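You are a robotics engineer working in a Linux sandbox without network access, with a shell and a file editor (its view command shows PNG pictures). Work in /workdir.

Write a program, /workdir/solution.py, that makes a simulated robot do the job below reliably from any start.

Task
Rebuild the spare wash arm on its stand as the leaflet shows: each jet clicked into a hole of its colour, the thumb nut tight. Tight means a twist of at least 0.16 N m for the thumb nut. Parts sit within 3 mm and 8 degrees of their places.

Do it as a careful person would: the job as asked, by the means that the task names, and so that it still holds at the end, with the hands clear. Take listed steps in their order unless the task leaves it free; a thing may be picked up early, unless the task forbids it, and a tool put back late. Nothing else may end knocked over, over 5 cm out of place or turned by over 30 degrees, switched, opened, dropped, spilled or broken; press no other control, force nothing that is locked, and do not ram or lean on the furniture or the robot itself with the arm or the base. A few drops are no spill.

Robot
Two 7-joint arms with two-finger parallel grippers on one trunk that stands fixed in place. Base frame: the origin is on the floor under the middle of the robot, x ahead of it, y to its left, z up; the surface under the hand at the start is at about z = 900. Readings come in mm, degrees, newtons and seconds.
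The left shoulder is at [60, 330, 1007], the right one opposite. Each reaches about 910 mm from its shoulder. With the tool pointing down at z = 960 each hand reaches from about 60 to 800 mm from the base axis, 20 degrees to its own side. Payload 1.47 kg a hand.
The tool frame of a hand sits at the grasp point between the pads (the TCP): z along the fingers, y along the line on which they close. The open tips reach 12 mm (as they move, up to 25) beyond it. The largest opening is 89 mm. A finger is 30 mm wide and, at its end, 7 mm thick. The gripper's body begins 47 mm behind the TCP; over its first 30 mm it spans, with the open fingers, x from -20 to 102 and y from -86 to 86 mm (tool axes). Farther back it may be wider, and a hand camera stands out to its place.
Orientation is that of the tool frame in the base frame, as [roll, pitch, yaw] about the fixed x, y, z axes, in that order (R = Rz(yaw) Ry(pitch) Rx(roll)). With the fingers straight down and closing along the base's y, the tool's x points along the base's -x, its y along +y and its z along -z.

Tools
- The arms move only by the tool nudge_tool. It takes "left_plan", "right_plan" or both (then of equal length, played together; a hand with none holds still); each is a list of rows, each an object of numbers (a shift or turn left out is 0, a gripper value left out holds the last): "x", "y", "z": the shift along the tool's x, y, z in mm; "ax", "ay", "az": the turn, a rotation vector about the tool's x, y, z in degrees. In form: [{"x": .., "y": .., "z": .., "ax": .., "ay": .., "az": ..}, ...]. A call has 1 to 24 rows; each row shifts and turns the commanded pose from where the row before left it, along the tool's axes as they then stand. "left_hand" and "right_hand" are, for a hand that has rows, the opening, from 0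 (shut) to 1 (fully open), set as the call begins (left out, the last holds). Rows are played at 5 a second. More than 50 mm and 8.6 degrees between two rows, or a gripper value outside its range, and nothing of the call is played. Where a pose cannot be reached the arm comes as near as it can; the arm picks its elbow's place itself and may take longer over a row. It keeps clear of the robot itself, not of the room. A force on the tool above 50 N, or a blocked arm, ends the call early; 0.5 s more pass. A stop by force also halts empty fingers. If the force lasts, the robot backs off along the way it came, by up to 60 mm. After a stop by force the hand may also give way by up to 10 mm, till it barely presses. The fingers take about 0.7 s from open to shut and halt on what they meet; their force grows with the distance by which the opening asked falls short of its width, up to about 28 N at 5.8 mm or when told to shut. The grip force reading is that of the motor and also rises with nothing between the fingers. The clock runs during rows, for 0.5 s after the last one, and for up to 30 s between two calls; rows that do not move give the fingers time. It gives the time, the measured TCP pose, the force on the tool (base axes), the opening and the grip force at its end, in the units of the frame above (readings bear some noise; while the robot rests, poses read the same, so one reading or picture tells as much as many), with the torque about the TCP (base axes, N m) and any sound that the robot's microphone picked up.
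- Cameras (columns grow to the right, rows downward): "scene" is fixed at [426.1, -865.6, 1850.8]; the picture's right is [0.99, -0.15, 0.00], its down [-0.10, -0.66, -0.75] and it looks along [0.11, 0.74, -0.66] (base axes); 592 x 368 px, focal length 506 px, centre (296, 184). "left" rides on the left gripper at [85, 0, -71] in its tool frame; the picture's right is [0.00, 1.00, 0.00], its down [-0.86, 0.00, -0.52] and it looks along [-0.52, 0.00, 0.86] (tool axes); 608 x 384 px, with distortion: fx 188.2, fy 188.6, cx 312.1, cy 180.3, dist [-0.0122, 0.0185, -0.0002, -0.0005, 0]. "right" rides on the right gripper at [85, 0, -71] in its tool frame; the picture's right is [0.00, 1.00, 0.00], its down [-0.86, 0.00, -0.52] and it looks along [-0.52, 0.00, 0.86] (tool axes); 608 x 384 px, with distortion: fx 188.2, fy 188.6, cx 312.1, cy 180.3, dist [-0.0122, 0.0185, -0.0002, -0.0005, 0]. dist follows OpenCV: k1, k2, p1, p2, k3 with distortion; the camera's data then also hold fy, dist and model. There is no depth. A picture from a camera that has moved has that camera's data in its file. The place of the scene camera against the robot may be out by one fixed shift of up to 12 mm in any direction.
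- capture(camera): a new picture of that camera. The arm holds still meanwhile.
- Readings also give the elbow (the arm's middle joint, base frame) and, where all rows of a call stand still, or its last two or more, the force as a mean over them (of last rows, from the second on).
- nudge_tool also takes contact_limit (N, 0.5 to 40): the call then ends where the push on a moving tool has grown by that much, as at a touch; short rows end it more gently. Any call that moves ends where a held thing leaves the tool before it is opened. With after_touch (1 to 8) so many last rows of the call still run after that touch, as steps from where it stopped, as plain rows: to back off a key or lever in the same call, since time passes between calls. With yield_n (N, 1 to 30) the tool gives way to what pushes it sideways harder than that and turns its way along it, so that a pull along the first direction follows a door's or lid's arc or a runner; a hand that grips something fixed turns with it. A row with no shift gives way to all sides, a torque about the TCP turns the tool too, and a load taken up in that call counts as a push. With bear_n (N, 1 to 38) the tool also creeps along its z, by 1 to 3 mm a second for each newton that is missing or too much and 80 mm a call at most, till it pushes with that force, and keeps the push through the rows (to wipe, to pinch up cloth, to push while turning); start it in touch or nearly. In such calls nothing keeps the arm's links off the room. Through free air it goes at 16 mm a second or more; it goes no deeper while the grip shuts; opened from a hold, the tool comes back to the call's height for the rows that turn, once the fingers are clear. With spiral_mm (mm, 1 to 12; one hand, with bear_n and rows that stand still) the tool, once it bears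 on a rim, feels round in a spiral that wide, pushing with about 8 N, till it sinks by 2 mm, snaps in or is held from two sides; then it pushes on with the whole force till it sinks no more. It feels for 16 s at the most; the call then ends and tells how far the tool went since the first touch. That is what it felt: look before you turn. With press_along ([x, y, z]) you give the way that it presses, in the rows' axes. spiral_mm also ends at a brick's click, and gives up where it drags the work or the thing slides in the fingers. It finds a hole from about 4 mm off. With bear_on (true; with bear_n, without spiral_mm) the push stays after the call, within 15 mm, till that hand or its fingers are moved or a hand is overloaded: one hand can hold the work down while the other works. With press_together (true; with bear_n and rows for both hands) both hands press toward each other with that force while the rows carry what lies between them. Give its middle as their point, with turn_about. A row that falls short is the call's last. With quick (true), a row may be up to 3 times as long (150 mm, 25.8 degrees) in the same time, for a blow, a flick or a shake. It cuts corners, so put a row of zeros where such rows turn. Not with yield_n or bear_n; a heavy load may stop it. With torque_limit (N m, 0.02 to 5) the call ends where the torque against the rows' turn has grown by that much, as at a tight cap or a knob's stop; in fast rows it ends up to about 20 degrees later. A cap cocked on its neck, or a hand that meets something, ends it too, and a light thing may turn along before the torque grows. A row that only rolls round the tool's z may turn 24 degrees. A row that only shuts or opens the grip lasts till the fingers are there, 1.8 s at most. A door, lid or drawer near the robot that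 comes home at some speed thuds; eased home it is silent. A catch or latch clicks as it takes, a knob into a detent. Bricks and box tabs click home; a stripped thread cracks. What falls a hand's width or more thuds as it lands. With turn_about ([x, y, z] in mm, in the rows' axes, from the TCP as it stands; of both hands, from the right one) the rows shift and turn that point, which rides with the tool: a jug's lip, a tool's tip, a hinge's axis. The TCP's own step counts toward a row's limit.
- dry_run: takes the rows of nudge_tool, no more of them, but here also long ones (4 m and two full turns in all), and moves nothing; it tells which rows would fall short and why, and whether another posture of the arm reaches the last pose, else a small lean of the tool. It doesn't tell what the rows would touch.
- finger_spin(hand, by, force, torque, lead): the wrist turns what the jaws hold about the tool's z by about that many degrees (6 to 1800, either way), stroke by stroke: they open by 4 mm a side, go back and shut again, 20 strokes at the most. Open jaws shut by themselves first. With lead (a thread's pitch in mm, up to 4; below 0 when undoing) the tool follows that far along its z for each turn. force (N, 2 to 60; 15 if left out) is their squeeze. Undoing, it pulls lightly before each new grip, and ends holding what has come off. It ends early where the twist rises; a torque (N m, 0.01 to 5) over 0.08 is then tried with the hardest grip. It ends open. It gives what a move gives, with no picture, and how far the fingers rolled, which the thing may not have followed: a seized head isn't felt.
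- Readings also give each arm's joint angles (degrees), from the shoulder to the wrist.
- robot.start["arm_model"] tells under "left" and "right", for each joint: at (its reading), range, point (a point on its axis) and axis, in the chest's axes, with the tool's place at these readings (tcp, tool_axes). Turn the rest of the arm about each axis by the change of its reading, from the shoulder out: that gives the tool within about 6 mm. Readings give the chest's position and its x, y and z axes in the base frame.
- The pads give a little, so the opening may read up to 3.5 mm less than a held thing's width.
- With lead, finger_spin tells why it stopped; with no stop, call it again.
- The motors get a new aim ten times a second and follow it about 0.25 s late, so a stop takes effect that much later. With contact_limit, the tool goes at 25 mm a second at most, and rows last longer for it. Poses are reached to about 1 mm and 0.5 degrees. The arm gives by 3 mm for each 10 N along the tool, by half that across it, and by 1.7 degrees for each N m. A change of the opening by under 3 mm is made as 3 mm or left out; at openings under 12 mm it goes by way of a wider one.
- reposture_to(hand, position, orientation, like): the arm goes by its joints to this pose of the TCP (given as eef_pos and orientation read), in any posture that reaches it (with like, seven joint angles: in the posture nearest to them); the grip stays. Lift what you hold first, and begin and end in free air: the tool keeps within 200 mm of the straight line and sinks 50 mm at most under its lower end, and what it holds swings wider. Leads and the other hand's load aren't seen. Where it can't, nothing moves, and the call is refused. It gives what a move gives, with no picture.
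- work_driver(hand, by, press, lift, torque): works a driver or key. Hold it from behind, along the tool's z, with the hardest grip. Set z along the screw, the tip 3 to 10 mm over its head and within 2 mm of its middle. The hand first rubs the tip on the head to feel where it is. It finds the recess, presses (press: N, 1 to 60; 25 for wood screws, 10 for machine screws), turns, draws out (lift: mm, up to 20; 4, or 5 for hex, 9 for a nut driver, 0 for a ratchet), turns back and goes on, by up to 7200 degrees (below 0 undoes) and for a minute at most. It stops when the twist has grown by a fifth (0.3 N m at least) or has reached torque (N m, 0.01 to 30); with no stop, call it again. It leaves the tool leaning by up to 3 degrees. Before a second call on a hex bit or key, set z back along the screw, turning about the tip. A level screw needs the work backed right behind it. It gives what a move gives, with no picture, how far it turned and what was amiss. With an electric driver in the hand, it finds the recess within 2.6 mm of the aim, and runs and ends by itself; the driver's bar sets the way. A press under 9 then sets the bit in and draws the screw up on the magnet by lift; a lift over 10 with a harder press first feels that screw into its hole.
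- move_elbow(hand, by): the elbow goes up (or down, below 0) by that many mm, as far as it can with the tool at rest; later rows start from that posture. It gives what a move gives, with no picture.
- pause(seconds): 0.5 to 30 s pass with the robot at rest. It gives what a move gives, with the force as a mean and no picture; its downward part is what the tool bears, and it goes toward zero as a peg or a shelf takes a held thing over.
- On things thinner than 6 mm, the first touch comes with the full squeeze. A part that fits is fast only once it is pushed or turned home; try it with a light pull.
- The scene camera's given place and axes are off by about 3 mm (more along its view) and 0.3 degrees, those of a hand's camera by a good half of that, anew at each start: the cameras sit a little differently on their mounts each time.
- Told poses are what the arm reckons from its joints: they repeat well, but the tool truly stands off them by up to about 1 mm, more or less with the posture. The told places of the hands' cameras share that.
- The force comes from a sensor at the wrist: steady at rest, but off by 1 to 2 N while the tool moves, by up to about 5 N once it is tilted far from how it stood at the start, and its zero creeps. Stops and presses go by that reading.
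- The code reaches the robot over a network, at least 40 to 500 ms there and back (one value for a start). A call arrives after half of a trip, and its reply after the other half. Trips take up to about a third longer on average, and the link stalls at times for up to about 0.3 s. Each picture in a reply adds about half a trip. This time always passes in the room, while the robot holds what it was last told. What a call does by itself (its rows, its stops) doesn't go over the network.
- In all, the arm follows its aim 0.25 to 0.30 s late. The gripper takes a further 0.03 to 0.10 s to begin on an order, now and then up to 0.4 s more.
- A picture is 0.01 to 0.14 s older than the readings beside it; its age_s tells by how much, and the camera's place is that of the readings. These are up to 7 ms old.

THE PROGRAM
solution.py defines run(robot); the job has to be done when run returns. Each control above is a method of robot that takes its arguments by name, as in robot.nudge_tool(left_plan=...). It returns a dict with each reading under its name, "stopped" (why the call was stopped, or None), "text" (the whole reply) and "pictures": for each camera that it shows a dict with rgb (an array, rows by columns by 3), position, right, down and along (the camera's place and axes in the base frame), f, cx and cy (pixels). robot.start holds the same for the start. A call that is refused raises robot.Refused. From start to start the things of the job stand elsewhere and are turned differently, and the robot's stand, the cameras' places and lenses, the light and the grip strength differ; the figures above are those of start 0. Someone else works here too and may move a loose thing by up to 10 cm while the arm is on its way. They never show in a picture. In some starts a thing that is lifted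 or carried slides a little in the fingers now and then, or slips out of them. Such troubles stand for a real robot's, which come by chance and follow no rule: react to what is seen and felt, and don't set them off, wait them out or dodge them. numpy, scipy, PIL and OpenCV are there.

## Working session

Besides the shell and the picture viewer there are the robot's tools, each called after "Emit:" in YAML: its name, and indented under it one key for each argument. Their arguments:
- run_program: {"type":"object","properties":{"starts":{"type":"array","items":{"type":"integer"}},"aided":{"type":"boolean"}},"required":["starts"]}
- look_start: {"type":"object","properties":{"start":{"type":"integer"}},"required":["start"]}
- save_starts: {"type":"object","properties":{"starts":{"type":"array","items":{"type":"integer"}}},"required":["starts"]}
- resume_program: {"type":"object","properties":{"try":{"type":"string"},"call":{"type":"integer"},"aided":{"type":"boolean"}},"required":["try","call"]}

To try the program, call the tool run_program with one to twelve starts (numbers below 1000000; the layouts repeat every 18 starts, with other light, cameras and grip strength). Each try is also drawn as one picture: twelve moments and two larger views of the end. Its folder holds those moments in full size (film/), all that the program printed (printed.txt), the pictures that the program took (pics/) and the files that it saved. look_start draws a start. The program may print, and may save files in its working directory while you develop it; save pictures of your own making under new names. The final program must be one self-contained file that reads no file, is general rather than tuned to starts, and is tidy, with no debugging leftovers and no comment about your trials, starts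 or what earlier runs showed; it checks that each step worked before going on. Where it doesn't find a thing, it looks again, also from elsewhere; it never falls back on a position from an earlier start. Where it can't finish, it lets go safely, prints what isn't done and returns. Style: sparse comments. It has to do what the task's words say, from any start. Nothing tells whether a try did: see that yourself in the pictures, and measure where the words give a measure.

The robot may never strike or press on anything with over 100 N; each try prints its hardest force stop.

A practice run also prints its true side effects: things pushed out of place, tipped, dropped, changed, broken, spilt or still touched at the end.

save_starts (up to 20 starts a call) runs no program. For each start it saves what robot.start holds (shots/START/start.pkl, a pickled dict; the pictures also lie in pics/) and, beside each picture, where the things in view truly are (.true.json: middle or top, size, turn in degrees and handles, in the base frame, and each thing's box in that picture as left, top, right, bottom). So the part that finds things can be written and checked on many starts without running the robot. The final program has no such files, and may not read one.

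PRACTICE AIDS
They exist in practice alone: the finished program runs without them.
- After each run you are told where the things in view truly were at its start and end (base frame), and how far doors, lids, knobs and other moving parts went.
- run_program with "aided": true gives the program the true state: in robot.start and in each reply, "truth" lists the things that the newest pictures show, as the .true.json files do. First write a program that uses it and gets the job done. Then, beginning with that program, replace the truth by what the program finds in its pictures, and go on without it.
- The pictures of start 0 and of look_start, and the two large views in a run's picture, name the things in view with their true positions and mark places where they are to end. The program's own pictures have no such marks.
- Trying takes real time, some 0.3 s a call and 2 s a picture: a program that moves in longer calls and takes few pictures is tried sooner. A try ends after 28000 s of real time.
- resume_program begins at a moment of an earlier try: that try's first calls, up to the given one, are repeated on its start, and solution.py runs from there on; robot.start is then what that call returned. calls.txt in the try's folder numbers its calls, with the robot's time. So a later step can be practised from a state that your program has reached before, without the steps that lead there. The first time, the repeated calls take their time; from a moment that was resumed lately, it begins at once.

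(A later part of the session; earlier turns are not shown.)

Emit:
run_program:
  starts: [700002,700003,700004,700005,700006,700007,700008,700009,700010,700011,700012,700013]

```text
start 700002: the program ran to its end; ended at 1079 s after 705 calls; force stops 0; side effects: none; picture: runs/069_start700002/film.png
truly, at the start (base frame, mm): spindle stand middle [640.0, 106.0, 959.0], turned -87.0 degrees; bearing ring middle [589.0, 250.0, 906.0], turned 27.0 degrees; spare wash arm middle [495.0, 82.0, 913.0], turned -87.0 degrees; hub bush middle [675.0, 350.0, 920.0], turned -90.0 degrees; rinse rose middle [675.0, 428.0, 911.0], turned -90.0 degrees; thumb nut middle [585.0, 430.0, 913.0], turned -90.0 degrees; spray jet middle [607.0, -246.0, 920.0], turned -91.0 degrees; spray jet middle [585.0, -89.0, 909.0], turned -143.0 degrees; spray jet middle [593.0, -124.0, 909.0], turned 97.0 degrees; spray jet middle [652.0, -247.0, 920.0], turned -91.0 degrees; spray jet middle [699.0, -192.0, 920.0], turned -91.0 degrees; spray jet middle [562.0, -245.0, 920.0], turned -91.0 degrees; spray jet middle [697.0, -248.0, 920.0], turned -91.0 degrees; spray jet middle [642.0, -137.0, 909.0], turned -28.0 degrees; jet tray middle [630.0, -218.0, 910.0], turned -91.0 degrees
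truly, at the end (base frame, mm): spindle stand middle [641.0, 106.0, 959.0], turned -87.0 degrees; bearing ring middle [642.0, 106.0, 946.0], turned 14.0 degrees; spare wash arm middle [641.0, 106.0, 965.0], turned -69.0 degrees; hub bush middle [641.0, 106.0, 974.0], turned -114.0 degrees; rinse rose middle [641.0, 106.0, 997.0], turned -151.0 degrees; thumb nut middle [641.0, 106.0, 1014.0], turned -123.0 degrees; spray jet middle [622.0, 157.0, 975.0], turned -83.0 degrees; spray jet middle [674.0, 17.0, 975.0], turned -115.0 degrees; spray jet middle [689.0, -21.0, 975.0], turned 146.0 degrees; spray jet middle [580.0, 269.0, 975.0], turned -87.0 degrees; spray jet middle [608.0, 195.0, 975.0], turned -83.0 degrees; spray jet middle [660.0, 54.0, 975.0], turned -87.0 degrees; spray jet middle [594.0, 232.0, 975.0], turned -71.0 degrees; spray jet middle [703.0, -58.0, 975.0], turned -53.0 degrees; hub parts tray middle [630.0, 390.0, 911.0], turned -90.0 degrees
truly, parts that move: label drawer slides from 0 (shut) to 240 (open) mm: 0 at the start, 0 to 0 on the way, 0 at the end

start 700003: the program ran to its end; ended at 1046 s after 667 calls; force stops 0; side effects: none; picture: runs/069_start700003/film.png
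truly, at the start (base frame, mm): spindle stand middle [589.0, 97.0, 959.0], turned -85.0 degrees; bearing ring middle [561.0, 301.0, 906.0], turned -168.0 degrees; spare wash arm middle [449.0, 135.0, 913.0], turned -97.0 degrees; hub bush middle [621.0, 406.0, 920.0], turned -91.0 degrees; rinse rose middle [622.0, 484.0, 911.0], turned -91.0 degrees; thumb nut middle [532.0, 487.0, 913.0], turned -91.0 degrees; spray jet middle [562.0, -199.0, 920.0], turned -87.0 degrees; spray jet middle [604.0, -141.0, 920.0], turned -87.0 degrees; spray jet middle [563.0, -35.0, 909.0], turned -165.0 degrees; spray jet middle [607.0, -197.0, 920.0], turned -87.0 degrees; spray jet middle [649.0, -138.0, 920.0], turned -87.0 degrees; spray jet middle [517.0, -202.0, 920.0], turned -87.0 degrees; spray jet middle [652.0, -194.0, 920.0], turned -87.0 degrees; spray jet middle [486.0, -91.0, 912.0], turned 32.0 degrees; jet tray middle [583.0, -170.0, 910.0], turned -87.0 degrees; hub parts tray middle [577.0, 447.0, 911.0], turned -91.0 degrees
truly, at the end (base frame, mm): spindle stand middle [590.0, 97.0, 959.0], turned -85.0 degrees; spare wash arm middle [590.0, 97.0, 965.0], turned -61.0 degrees; hub bush middle [590.0, 97.0, 974.0], turned -124.0 degrees; rinse rose middle [590.0, 98.0, 997.0], turned -169.0 degrees; thumb nut middle [590.0, 98.0, 1014.0], turned -126.0 degrees; spray jet middle [617.0, 49.0, 975.0], turned -74.0 degrees; spray jet middle [563.0, 145.0, 975.0], turned -72.0 degrees; spray jet middle [657.0, -20.0, 975.0], turned -109.0 degrees; spray jet middle [504.0, 250.0, 975.0], turned -74.0 degrees; spray jet middle [543.0, 180.0, 975.0], turned -72.0 degrees; spray jet middle [637.0, 15.0, 975.0], turned -74.0 degrees; spray jet middle [524.0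, 215.0, 975.0], turned -79.0 degrees; spray jet middle [676.0, -55.0, 975.0], turned -44.0 degrees; hub parts tray middle [577.0, 447.0, 911.0], turned -91.0 degrees
Fetching the rinse rose again, as a part slipped out of the fingers.

start 700004: the program ran to its end; ended at 1062 s after 711 calls; force stops 0; side effects: none; picture: runs/069_start700004/film.png
truly, at the start (base frame, mm): spindle stand middle [605.0, -41.0, 959.0], turned -97.0 degrees; bearing ring middle [582.0, 91.0, 906.0], turned 179.0 degrees; spare wash arm middle [482.0, 36.0, 913.0], turned -89.0 degrees; hub bush middle [675.0, 200.0, 920.0], turned -90.0 degrees; rinse rose middle [675.0, 278.0, 911.0], turned -90.0 degrees; thumb nut middle [585.0, 280.0, 913.0], turned -90.0 degrees; spray jet middle [608.0, -398.0, 920.0], turned -90.0 degrees; spray jet middle [510.0, -325.0, 909.0], turned 55.0 degrees; spray jet middle [567.0, -253.0, 909.0], turned 73.0 degrees; spray jet middle [653.0, -398.0, 920.0], turned -90.0 degrees; spray jet middle [698.0, -342.0, 920.0], turned -90.0 degrees; spray jet middle [563.0, -398.0, 920.0], turned -90.0 degrees; spray jet middle [698.0, -398.0, 920.0], turned -90.0 degrees; spray jet middle [655.0, -227.0, 909.0], turned 166.0 degrees; label drawer middle [351.0, -150.0, 771.0], slid to 0.0 (shut 0.0, open 240.0); hub parts tray middle [630.0, 240.0, 911.0], turned -90.0 degrees
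truly, at the end (base frame, mm): spindle stand middle [606.0, -42.0, 959.0], turned -97.0 degrees; bearing ring middle [606.0, -41.0, 946.0], turned 168.0 degrees; spare wash arm middle [606.0, -42.0, 965.0], turned -60.0 degrees; rinse rose middle [606.0, -41.0, 997.0], turned -76.0 degrees; thumb nut middle [606.0, -41.0, 1014.0], turned -114.0 degrees; spray jet middle [578.0, 6.0, 975.0], turned -58.0 degrees; spray jet middle [654.0, -124.0, 975.0], turned -119.0 degrees; spray jet middle [674.0, -158.0, 975.0], turned -118.0 degrees; spray jet middle [517.0, 109.0, 975.0], turned -60.0 degrees; spray jet middle [558.0, 40.0, 975.0], turned -56.0 degrees; spray jet middle [634.0, -89.0, 975.0], turned -44.0 degrees; spray jet middle [538.0, 75.0, 975.0], turned -59.0 degrees; spray jet middle [695.0, -193.0, 975.0], turned -138.0 degrees; jet tray middle [630.0, -370.0, 910.0], turned -90.0 degrees; sixth-size steel pan middle [570.0, 760.0, 920.0], turned 90.0 degrees; hub parts tray middle [630.0, 240.0, 911.0], turned -90.0 degrees
truly, parts that move: label drawer slides from 0 (shut) to 240 (open) mm: 0 at the start, 0 to 0 on the way, 0 at the end

start 700005: the program ran to its end; ended at 1207 s after 696 calls; force stops 0; side effects: none; picture: runs/069_start700005/film.png
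truly, at the start (base frame, mm): spindle stand middle [642.0, -30.0, 959.0], turned -93.0 degrees; bearing ring middle [613.0, 234.0, 910.0], turned -2.0 degrees; spare wash arm middle [484.0, -33.0, 913.0], turned -84.0 degrees; hub bush middle [678.0, 256.0, 920.0], turned -79.0 degrees; rinse rose middle [664.0, 333.0, 911.0], turned -79.0 degrees; thumb nut middle [575.0, 318.0, 913.0], turned -79.0 degrees; spray jet middle [608.0, -348.0, 920.0], turned -90.0 degrees; spray jet middle [660.0, -261.0, 916.0], turned -96.0 degrees; spray jet middle [630.0, -204.0, 909.0], turned -74.0 degrees; spray jet middle [653.0, -348.0, 920.0], turned -90.0 degrees; spray jet middle [698.0, -292.0, 920.0], turned -90.0 degrees; spray jet middle [563.0, -348.0, 920.0], turned -90.0 degrees; spray jet middle [698.0, -348.0, 920.0], turned -90.0 degrees; spray jet middle [509.0, -328.0, 909.0], turned -171.0 degrees; hub parts tray middle [627.0, 287.0, 911.0], turned -79.0 degrees
truly, at the end (base frame, mm): spindle stand middle [643.0, -31.0, 959.0], turned -94.0 degrees; spare wash arm middle [643.0, -30.0, 965.0], turned -58.0 degrees; rinse rose middle [643.0, -30.0, 997.0], turned -79.0 degrees; thumb nut middle [643.0, -30.0, 1014.0], turned -104.0 degrees; spray jet middle [614.0, 17.0, 975.0], turned -55.0 degrees; spray jet middle [694.0, -110.0, 975.0], turned 81.0 degrees; spray jet middle [550.0, 118.0, 975.0], turned -58.0 degrees; spray jet middle [593.0, 51.0, 975.0], turned -47.0 degrees; spray jet middle [673.0, -76.0, 975.0], turned -60.0 degrees; spray jet middle [571.0, 84.0, 975.0], turned -56.0 degrees; jet tray middle [630.0, -320.0, 910.0], turned -90.0 degrees; hub parts tray middle [627.0, 287.0, 911.0], turned -79.0 degrees
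truly, parts that move: label drawer slides from 0 (shut) to 240 (open) mm: 0 at the start, 0 to 0 on the way, 0 at the end
Fetching a blue jet again, as a part slipped out of the fingers.

start 700006: the program ran to its end; ended at 1420 s after 760 calls; force stops 0; side effects: none; picture: runs/069_start700006/film.png
truly, at the start (base frame, mm): spindle stand middle [587.0, -13.0, 959.0], turned -87.0 degrees; bearing ring middle [535.0, 180.0, 906.0], turned -108.0 degrees; spare wash arm middle [425.0, 51.0, 913.0], turned -90.0 degrees; hub bush middle [626.0, 315.0, 920.0], turned -82.0 degrees; rinse rose middle [616.0, 392.0, 911.0], turned -82.0 degrees; thumb nut middle [527.0, 382.0, 913.0], turned -82.0 degrees; spray jet middle [581.0, -296.0, 921.0], turned -88.0 degrees; spray jet middle [642.0, -173.0, 909.0], turned 30.0 degrees; spray jet middle [486.0, -229.0, 912.0], turned -165.0 degrees; spray jet middle [626.0, -295.0, 921.0], turned -88.0 degrees; spray jet middle [669.0, -237.0, 921.0], turned -88.0 degrees; spray jet middle [536.0, -297.0, 921.0], turned -88.0 degrees; spray jet middle [671.0, -293.0, 921.0], turned -88.0 degrees; spray jet middle [531.0, -161.0, 909.0], turned -144.0 degrees; jet tray middle [602.0, -267.0, 910.0], turned -88.0 degrees; hub parts tray middle [576.0, 348.0, 911.0], turned -82.0 degrees
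truly, at the end (base frame, mm): spindle stand middle [587.0, -13.0, 959.0], turned -87.0 degrees; bearing ring middle [588.0, -12.0, 946.0], turned -123.0 degrees; spare wash arm middle [588.0, -12.0, 965.0], turned -74.0 degrees; hub bush middle [588.0, -12.0, 974.0], turned -127.0 degrees; rinse rose middle [588.0, -12.0, 997.0], turned -92.0 degrees; thumb nut middle [587.0, -12.0, 1014.0], turned -111.0 degrees; spray jet middle [572.0, 41.0, 975.0], turned -70.0 degrees; spray jet middle [614.0, -103.0, 975.0], turned 58.0 degrees; spray jet middle [626.0, -141.0, 975.0], turned -163.0 degrees; spray jet middle [538.0, 156.0, 975.0], turned -72.0 degrees; spray jet middle [561.0, 79.0, 975.0], turned -87.0 degrees; spray jet middle [603.0, -65.0, 975.0], turned -74.0 degrees; spray jet middle [550.0, 118.0, 975.0], turned -71.0 degrees; spray jet middle [637.0, -180.0, 975.0], turned -104.0 degrees; hub parts tray middle [576.0, 348.0, 911.0], turned -82.0 degrees; jet tray middle [602.0, -267.0, 910.0], turned -88.0 degrees
truly, parts that move: label drawer slides from 0 (shut) to 240 (open) mm: 0 at the start, 0 to 0 on the way, 0 at the end
Fetching the wash arm again, as a part slipped out of the fingers.

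start 700007: the program ran to its end; ended at 1145 s after 652 calls; force stops 0; side effects: none; picture: runs/069_start700007/film.png
truly, at the start (base frame, mm): spindle stand middle [592.0, 32.0, 959.0], turned -100.0 degrees; bearing ring middle [541.0, 180.0, 906.0], turned -31.0 degrees; spare wash arm middle [425.0, 26.0, 913.0], turned -97.0 degrees; hub bush middle [648.0, 295.0, 920.0], turned -90.0 degrees; rinse rose middle [648.0, 373.0, 911.0], turned -90.0 degrees; thumb nut middle [558.0, 376.0, 913.0], turned -90.0 degrees; spray jet middle [543.0, -298.0, 921.0], turned -89.0 degrees; spray jet middle [494.0, -212.0, 915.0], turned -103.0 degrees; spray jet middle [587.0, -210.0, 915.0], turned 94.0 degrees; spray jet middle [588.0, -297.0, 921.0], turned -89.0 degrees; spray jet middle [632.0, -240.0, 921.0], turned -89.0 degrees; spray jet middle [498.0, -299.0, 921.0], turned -89.0 degrees; spray jet middle [633.0, -296.0, 921.0], turned -89.0 degrees; spray jet middle [603.0, -161.0, 909.0], turned 62.0 degrees; jet tray middle [565.0, -269.0, 910.0], turned -89.0 degrees
truly, at the end (base frame, mm): spindle stand middle [592.0, 32.0, 959.0], turned -100.0 degrees; spare wash arm middle [593.0, 33.0, 965.0], turned -60.0 degrees; hub bush middle [592.0, 33.0, 974.0], turned -117.0 degrees; rinse rose middle [592.0, 33.0, 997.0], turned -125.0 degrees; thumb nut middle [592.0, 33.0, 1014.0], turned -121.0 degrees; spray jet middle [620.0, -15.0, 975.0], turned -60.0 degrees; spray jet middle [640.0, -50.0, 975.0], turned -92.0 degrees; spray jet middle [659.0, -85.0, 975.0], turned -46.0 degrees; spray jet middle [506.0, 185.0, 975.0], turned 1.0 degrees; spray jet middle [546.0, 115.0, 975.0], turned -74.0 degrees; spray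 jet middle [565.0, 81.0, 975.0], turned -56.0 degrees; spray jet middle [526.0, 150.0, 975.0], turned -60.0 degrees; spray jet middle [679.0, -119.0, 975.0], turned -118.0 degrees; hub parts tray middle [603.0, 335.0, 911.0], turned -90.0 degrees; jet tray middle [565.0, -269.0, 910.0], turned -89.0 degrees

start 700008: the program ran to its end; ended at 1028 s after 670 calls; force stops 0; side effects: none; picture: runs/069_start700008/film.png
truly, at the start (base frame, mm): spindle stand middle [639.0, 51.0, 959.0], turned -94.0 degrees; bearing ring middle [578.0, 186.0, 906.0], turned 46.0 degrees; spare wash arm middle [486.0, 41.0, 913.0], turned -96.0 degrees; hub bush middle [666.0, 313.0, 920.0], turned -85.0 degrees; rinse rose middle [659.0, 390.0, 911.0], turned -85.0 degrees; thumb nut middle [569.0, 384.0, 913.0], turned -85.0 degrees; spray jet middle [605.0, -305.0, 920.0], turned -91.0 degrees; spray jet middle [567.0, -170.0, 909.0], turned 103.0 degrees; spray jet middle [673.0, -140.0, 909.0], turned 163.0 degrees; spray jet middle [650.0, -306.0, 920.0], turned -91.0 degrees; spray jet middle [696.0, -250.0, 920.0], turned -91.0 degrees; spray jet middle [560.0, -304.0, 920.0], turned -91.0 degrees; spray jet middle [695.0, -306.0, 920.0], turned -91.0 degrees; spray jet middle [638.0, -150.0, 909.0], turned 162.0 degrees; jet tray middle [628.0, -277.0, 910.0], turned -91.0 degrees; label drawer middle [351.0, -50.0, 771.0], slid to 0.0 (shut 0.0, open 240.0)
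truly, at the end (base frame, mm): spindle stand middle [640.0, 51.0, 959.0], turned -94.0 degrees; spare wash arm middle [641.0, 51.0, 965.0], turned -61.0 degrees; hub bush middle [641.0, 51.0, 974.0], turned -110.0 degrees; rinse rose middle [641.0, 51.0, 997.0], turned -71.0 degrees; thumb nut middle [640.0, 51.0, 1014.0], turned -113.0 degrees; spray jet middle [614.0, 99.0, 975.0], turned -61.0 degrees; spray jet middle [687.0, -32.0, 975.0], turned -122.0 degrees; spray jet middle [706.0, -67.0, 975.0], turned -105.0 degrees; spray jet middle [556.0, 204.0, 975.0], turned -62.0 degrees; spray jet middle [595.0, 134.0, 975.0], turned -61.0 degrees; spray jet middle [667.0, 3.0, 975.0], turned -62.0 degrees; spray jet middle [575.0, 169.0, 975.0], turned -67.0 degrees; spray jet middle [726.0, -102.0, 975.0], turned -121.0 degrees; hub parts tray middle [618.0, 348.0, 911.0], turned -85.0 degrees; jet tray middle [628.0, -277.0, 910.0], turned -91.0 degrees
truly, parts that move: label drawer slides from 0 (shut) to 240 (open) mm: 0 at the start, 0 to 0 on the way, 0 at the end

start 700009: the program ran to its end; ended at 1038 s after 669 calls; force stops 0; side effects: none; picture: runs/069_start700009/film.png
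truly, at the start (base frame, mm): spindle stand middle [585.0, 36.0, 959.0], turned -94.0 degrees; bearing ring middle [561.0, 161.0, 906.0], turned -97.0 degrees; spare wash arm middle [452.0, 33.0, 913.0], turned -90.0 degrees; hub bush middle [607.0, 304.0, 920.0], turned -95.0 degrees; rinse rose middle [615.0, 382.0, 911.0], turned -95.0 degrees; thumb nut middle [525.0, 392.0, 913.0], turned -95.0 degrees; spray jet middle [557.0, -296.0, 920.0], turned -96.0 degrees; spray jet middle [579.0, -205.0, 917.0], turned -73.0 degrees; spray jet middle [596.0, -181.0, 909.0], turned -104.0 degrees; spray jet middle [602.0, -300.0, 920.0], turned -96.0 degrees; spray jet middle [652.0, -249.0, 920.0], turned -96.0 degrees; spray jet middle [512.0, -291.0, 920.0], turned -96.0 degrees; spray jet middle [646.0, -305.0, 920.0], turned -96.0 degrees; spray jet middle [471.0, -242.0, 912.0], turned 147.0 degrees; jet tray middle [582.0, -270.0, 910.0], turned -96.0 degrees; hub parts tray middle [566.0, 348.0, 911.0], turned -95.0 degrees
truly, at the end (base frame, mm): spindle stand middle [585.0, 36.0, 959.0], turned -94.0 degrees; spare wash arm middle [586.0, 37.0, 965.0], turned -60.0 degrees; hub bush middle [586.0, 37.0, 974.0], turned -123.0 degrees; rinse rose middle [586.0, 37.0, 997.0], turned -162.0 degrees; thumb nut middle [585.0, 37.0, 1014.0], turned -127.0 degrees; spray jet middle [559.0, 85.0, 975.0], turned -64.0 degrees; spray jet middle [633.0, -46.0, 975.0], turned -135.0 degrees; spray jet middle [653.0, -81.0, 975.0], turned -102.0 degrees; spray jet middle [500.0, 189.0, 975.0], turned -35.0 degrees; spray jet middle [539.0, 119.0, 975.0], turned -80.0 degrees; spray jet middle [613.0, -11.0, 975.0], turned -68.0 degrees; spray jet middle [519.0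, 154.0, 975.0], turned -67.0 degrees; spray jet middle [673.0, -115.0, 975.0], turned 165.0 degrees; hub parts tray middle [566.0, 348.0, 911.0], turned -95.0 degrees; jet tray middle [582.0, -270.0, 910.0], turned -96.0 degrees

start 700010: the program ran to its end; ended at 1122 s after 678 calls; force stops 0; side effects: none; picture: runs/069_start700010/film.png
truly, at the start (base frame, mm): spindle stand middle [591.0, 23.0, 959.0], turned -93.0 degrees; bearing ring middle [569.0, 166.0, 906.0], turned -145.0 degrees; spare wash arm middle [440.0, 16.0, 913.0], turned -90.0 degrees; hub bush middle [655.0, 285.0, 920.0], turned -87.0 degrees; rinse rose middle [651.0, 363.0, 911.0], turned -87.0 degrees; thumb nut middle [561.0, 360.0, 913.0], turned -87.0 degrees; spray jet middle [558.0, -298.0, 920.0], turned -90.0 degrees; spray jet middle [614.0, -166.0, 909.0], turned -92.0 degrees; spray jet middle [485.0, -129.0, 909.0], turned 128.0 degrees; spray jet middle [603.0, -298.0, 920.0], turned -90.0 degrees; spray jet middle [648.0, -242.0, 920.0], turned -90.0 degrees; spray jet middle [513.0, -298.0, 920.0], turned -90.0 degrees; spray jet middle [648.0, -298.0, 920.0], turned -90.0 degrees; spray jet middle [559.0, -179.0, 909.0], turned 113.0 degrees; jet tray middle [580.0, -270.0, 910.0], turned -90.0 degrees; hub parts tray middle [608.0, 323.0, 911.0], turned -87.0 degrees
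truly, at the end (base frame, mm): spindle stand middle [591.0, 23.0, 959.0], turned -94.0 degrees; spare wash arm middle [591.0, 23.0, 965.0], turned -60.0 degrees; hub bush middle [592.0, 24.0, 974.0], turned -113.0 degrees; rinse rose middle [591.0, 24.0, 997.0], turned -165.0 degrees; thumb nut middle [591.0, 24.0, 1014.0], turned -114.0 degrees; spray jet middle [564.0, 71.0, 975.0], turned -49.0 degrees; spray jet middle [639.0, -59.0, 975.0], turned -89.0 degrees; spray jet middle [659.0, -94.0, 975.0], turned 155.0 degrees; spray jet middle [503.0, 174.0, 975.0], turned -61.0 degrees; spray jet middle [544.0, 105.0, 975.0], turned -74.0 degrees; spray jet middle [619.0, -25.0, 975.0], turned -61.0 degrees; spray jet middle [524.0, 140.0, 975.0], turned -78.0 degrees; spray jet middle [680.0, -128.0, 975.0], turned -118.0 degrees; hub parts tray middle [608.0, 322.0, 911.0], turned -87.0 degrees; jet tray middle [580.0, -270.0, 910.0], turned -90.0 degrees

start 700011: the program ran to its end; ended at 1020 s after 676 calls; force stops 0; side effects: none; picture: runs/069_start700011/film.png
truly, at the start (base frame, mm): spindle stand middle [647.0, 41.0, 959.0], turned -90.0 degrees; bearing ring middle [618.0, 190.0, 906.0], turned -152.0 degrees; spare wash arm middle [526.0, 168.0, 913.0], turned -90.0 degrees; hub bush middle [744.0, 295.0, 920.0], turned -95.0 degrees; rinse rose middle [751.0, 373.0, 911.0], turned -95.0 degrees; thumb nut middle [661.0, 382.0, 913.0], turned -95.0 degrees; spray jet middle [658.0, -298.0, 921.0], turned -90.0 degrees; spray jet middle [703.0, -242.0, 921.0], turned -90.0 degrees; spray jet middle [586.0, -187.0, 909.0], turned -62.0 degrees; spray jet middle [703.0, -298.0, 921.0], turned -90.0 degrees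; spray jet middle [748.0, -242.0, 921.0], turned -90.0 degrees; spray jet middle [613.0, -298.0, 921.0], turned -90.0 degrees; spray jet middle [748.0, -298.0, 921.0], turned -90.0 degrees; spray jet middle [643.0, -188.0, 909.0], turned -32.0 degrees
truly, at the end (base frame, mm): spindle stand middle [647.0, 41.0, 959.0], turned -90.0 degrees; spare wash arm middle [648.0, 42.0, 965.0], turned -66.0 degrees; hub bush middle [648.0, 42.0, 974.0], turned -119.0 degrees; rinse rose middle [647.0, 42.0, 997.0], turned -65.0 degrees; thumb nut middle [647.0, 42.0, 1014.0], turned -129.0 degrees; spray jet middle [670.0, -8.0, 975.0], turned -65.0 degrees; spray jet middle [625.0, 92.0, 975.0], turned -79.0 degrees; spray jet middle [703.0, -81.0, 975.0], turned -111.0 degrees; spray jet middle [577.0, 202.0, 975.0], turned -68.0 degrees; spray jet middle [609.0, 129.0, 975.0], turned -65.0 degrees; spray jet middle [686.0, -45.0, 975.0], turned -67.0 degrees; spray jet middle [593.0, 165.0, 975.0], turned -66.0 degrees; spray jet middle [719.0, -118.0, 975.0], turned -2.0 degrees
truly, parts that move: label drawer slides from 0 (shut) to 240 (open) mm: 0 at the start, 0 to 0 on the way, 0 at the end

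start 700012: the program ran to its end; ended at 1330 s after 755 calls; force stops 0; side effects: none; picture: runs/069_start700012/film.png
truly, at the start (base frame, mm): spindle stand middle [640.0, 80.0, 959.0], turned -90.0 degrees; bearing ring middle [624.0, 258.0, 906.0], turned 101.0 degrees; spare wash arm middle [478.0, 92.0, 913.0], turned -85.0 degrees; hub bush middle [659.0, 357.0, 920.0], turned -89.0 degrees; rinse rose middle [658.0, 435.0, 911.0], turned -89.0 degrees; thumb nut middle [568.0, 435.0, 913.0], turned -89.0 degrees; spray jet middle [619.0, -255.0, 920.0], turned -87.0 degrees; spray jet middle [627.0, -135.0, 909.0], turned 12.0 degrees; spray jet middle [574.0, -144.0, 909.0], turned 128.0 degrees; spray jet middle [664.0, -253.0, 920.0], turned -87.0 degrees; spray jet middle [706.0, -195.0, 920.0], turned -87.0 degrees; spray jet middle [574.0, -257.0, 920.0], turned -87.0 degrees; spray jet middle [709.0, -251.0, 920.0], turned -87.0 degrees; spray jet middle [519.0, -156.0, 909.0], turned -165.0 degrees
truly, at the end (base frame, mm): spindle stand middle [641.0, 80.0, 959.0], turned -90.0 degrees; bearing ring middle [641.0, 81.0, 946.0], turned 82.0 degrees; spare wash arm middle [641.0, 81.0, 965.0], turned -69.0 degrees; hub bush middle [641.0, 81.0, 974.0], turned -118.0 degrees; rinse rose middle [641.0, 81.0, 997.0], turned -154.0 degrees; thumb nut middle [641.0, 81.0, 1014.0], turned -118.0 degrees; spray jet middle [622.0, 133.0, 975.0], turned -80.0 degrees; spray jet middle [579.0, 245.0, 975.0], turned -61.0 degrees; spray jet middle [607.0, 170.0, 975.0], turned -83.0 degrees; spray jet middle [593.0, 207.0, 975.0], turned -64.0 degrees; spray jet middle [703.0, -82.0, 975.0], turned -39.0 degrees; hub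 parts tray middle [613.0, 396.0, 911.0], turned -89.0 degrees

start 700013: the program ran to its end; ended at 1087 s after 641 calls; force stops 0; side effects: none; picture: runs/069_start700013/film.png
truly, at the start (base frame, mm): spindle stand middle [569.0, 2.0, 959.0], turned -176.0 degrees; bearing ring middle [541.0, 186.0, 906.0], turned 47.0 degrees; spare wash arm middle [433.0, 150.0, 913.0], turned -93.0 degrees; hub bush middle [648.0, 316.0, 920.0], turned -79.0 degrees; rinse rose middle [633.0, 392.0, 911.0], turned -79.0 degrees; thumb nut middle [545.0, 377.0, 913.0], turned -79.0 degrees; spray jet middle [555.0, -298.0, 920.0], turned -92.0 degrees; spray jet middle [602.0, -244.0, 920.0], turned -92.0 degrees; spray jet middle [467.0, -247.0, 914.0], turned 173.0 degrees; spray jet middle [600.0, -300.0, 920.0], turned -92.0 degrees; spray jet middle [647.0, -245.0, 920.0], turned -92.0 degrees; spray jet middle [510.0, -296.0, 920.0], turned -92.0 degrees; spray jet middle [645.0, -301.0, 920.0], turned -92.0 degrees; spray jet middle [492.0, -127.0, 909.0], turned -163.0 degrees; jet tray middle [579.0, -271.0, 910.0], turned -92.0 degrees; hub parts tray middle [596.0, 346.0, 911.0], turned -79.0 degrees
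truly, at the end (base frame, mm): spindle stand middle [569.0, 2.0, 959.0], turned -176.0 degrees; bearing ring middle [570.0, 2.0, 946.0], turned 33.0 degrees; spare wash arm middle [571.0, 2.0, 965.0], turned -76.0 degrees; hub bush middle [570.0, 2.0, 974.0], turned -107.0 degrees; rinse rose middle [570.0, 2.0, 997.0], turned -70.0 degrees; thumb nut middle [570.0, 2.0, 1014.0], turned -108.0 degrees; spray jet middle [584.0, -51.0, 975.0], turned -80.0 degrees; spray jet middle [557.0, 55.0, 975.0], turned -89.0 degrees; spray jet middle [604.0, -129.0, 975.0], turned -122.0 degrees; spray jet middle [527.0, 171.0, 975.0], turned -79.0 degrees; spray jet middle [547.0, 94.0, 975.0], turned -92.0 degrees; spray jet middle [594.0, -90.0, 975.0], turned -79.0 degrees; spray jet middle [537.0, 133.0, 975.0], turned -84.0 degrees; spray jet middle [614.0, -168.0, 975.0], turned -129.0 degrees; hub parts tray middle [596.0, 346.0, 911.0], turned -79.0 degrees; jet tray middle [579.0, -270.0, 910.0], turned -92.0 degrees
```

```bash
cd /workdir; python3 - <<'E'
from PIL import Image
import glob
W=Image.new('RGB',(608*3,384*2))
for r,s in enumerate((700005,700012)):
    fs=sorted(glob.glob(f'runs/069_start{s}/pics/*.png'))[-3:]
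    print(fs)
    for i,f in enumerate(fs): W.paste(Image.open(f).convert('RGB'),(608*i,384*r))
W.save('v/end069.png')
E
```

```text
['runs/069_start700005/pics/722_right.png', 'runs/069_start700005/pics/727_right.png', 'runs/069_start700005/pics/731_left.png']
['runs/069_start700012/pics/788_right.png', 'runs/069_start700012/pics/794_right.png', 'runs/069_start700012/pics/798_left.png']
```

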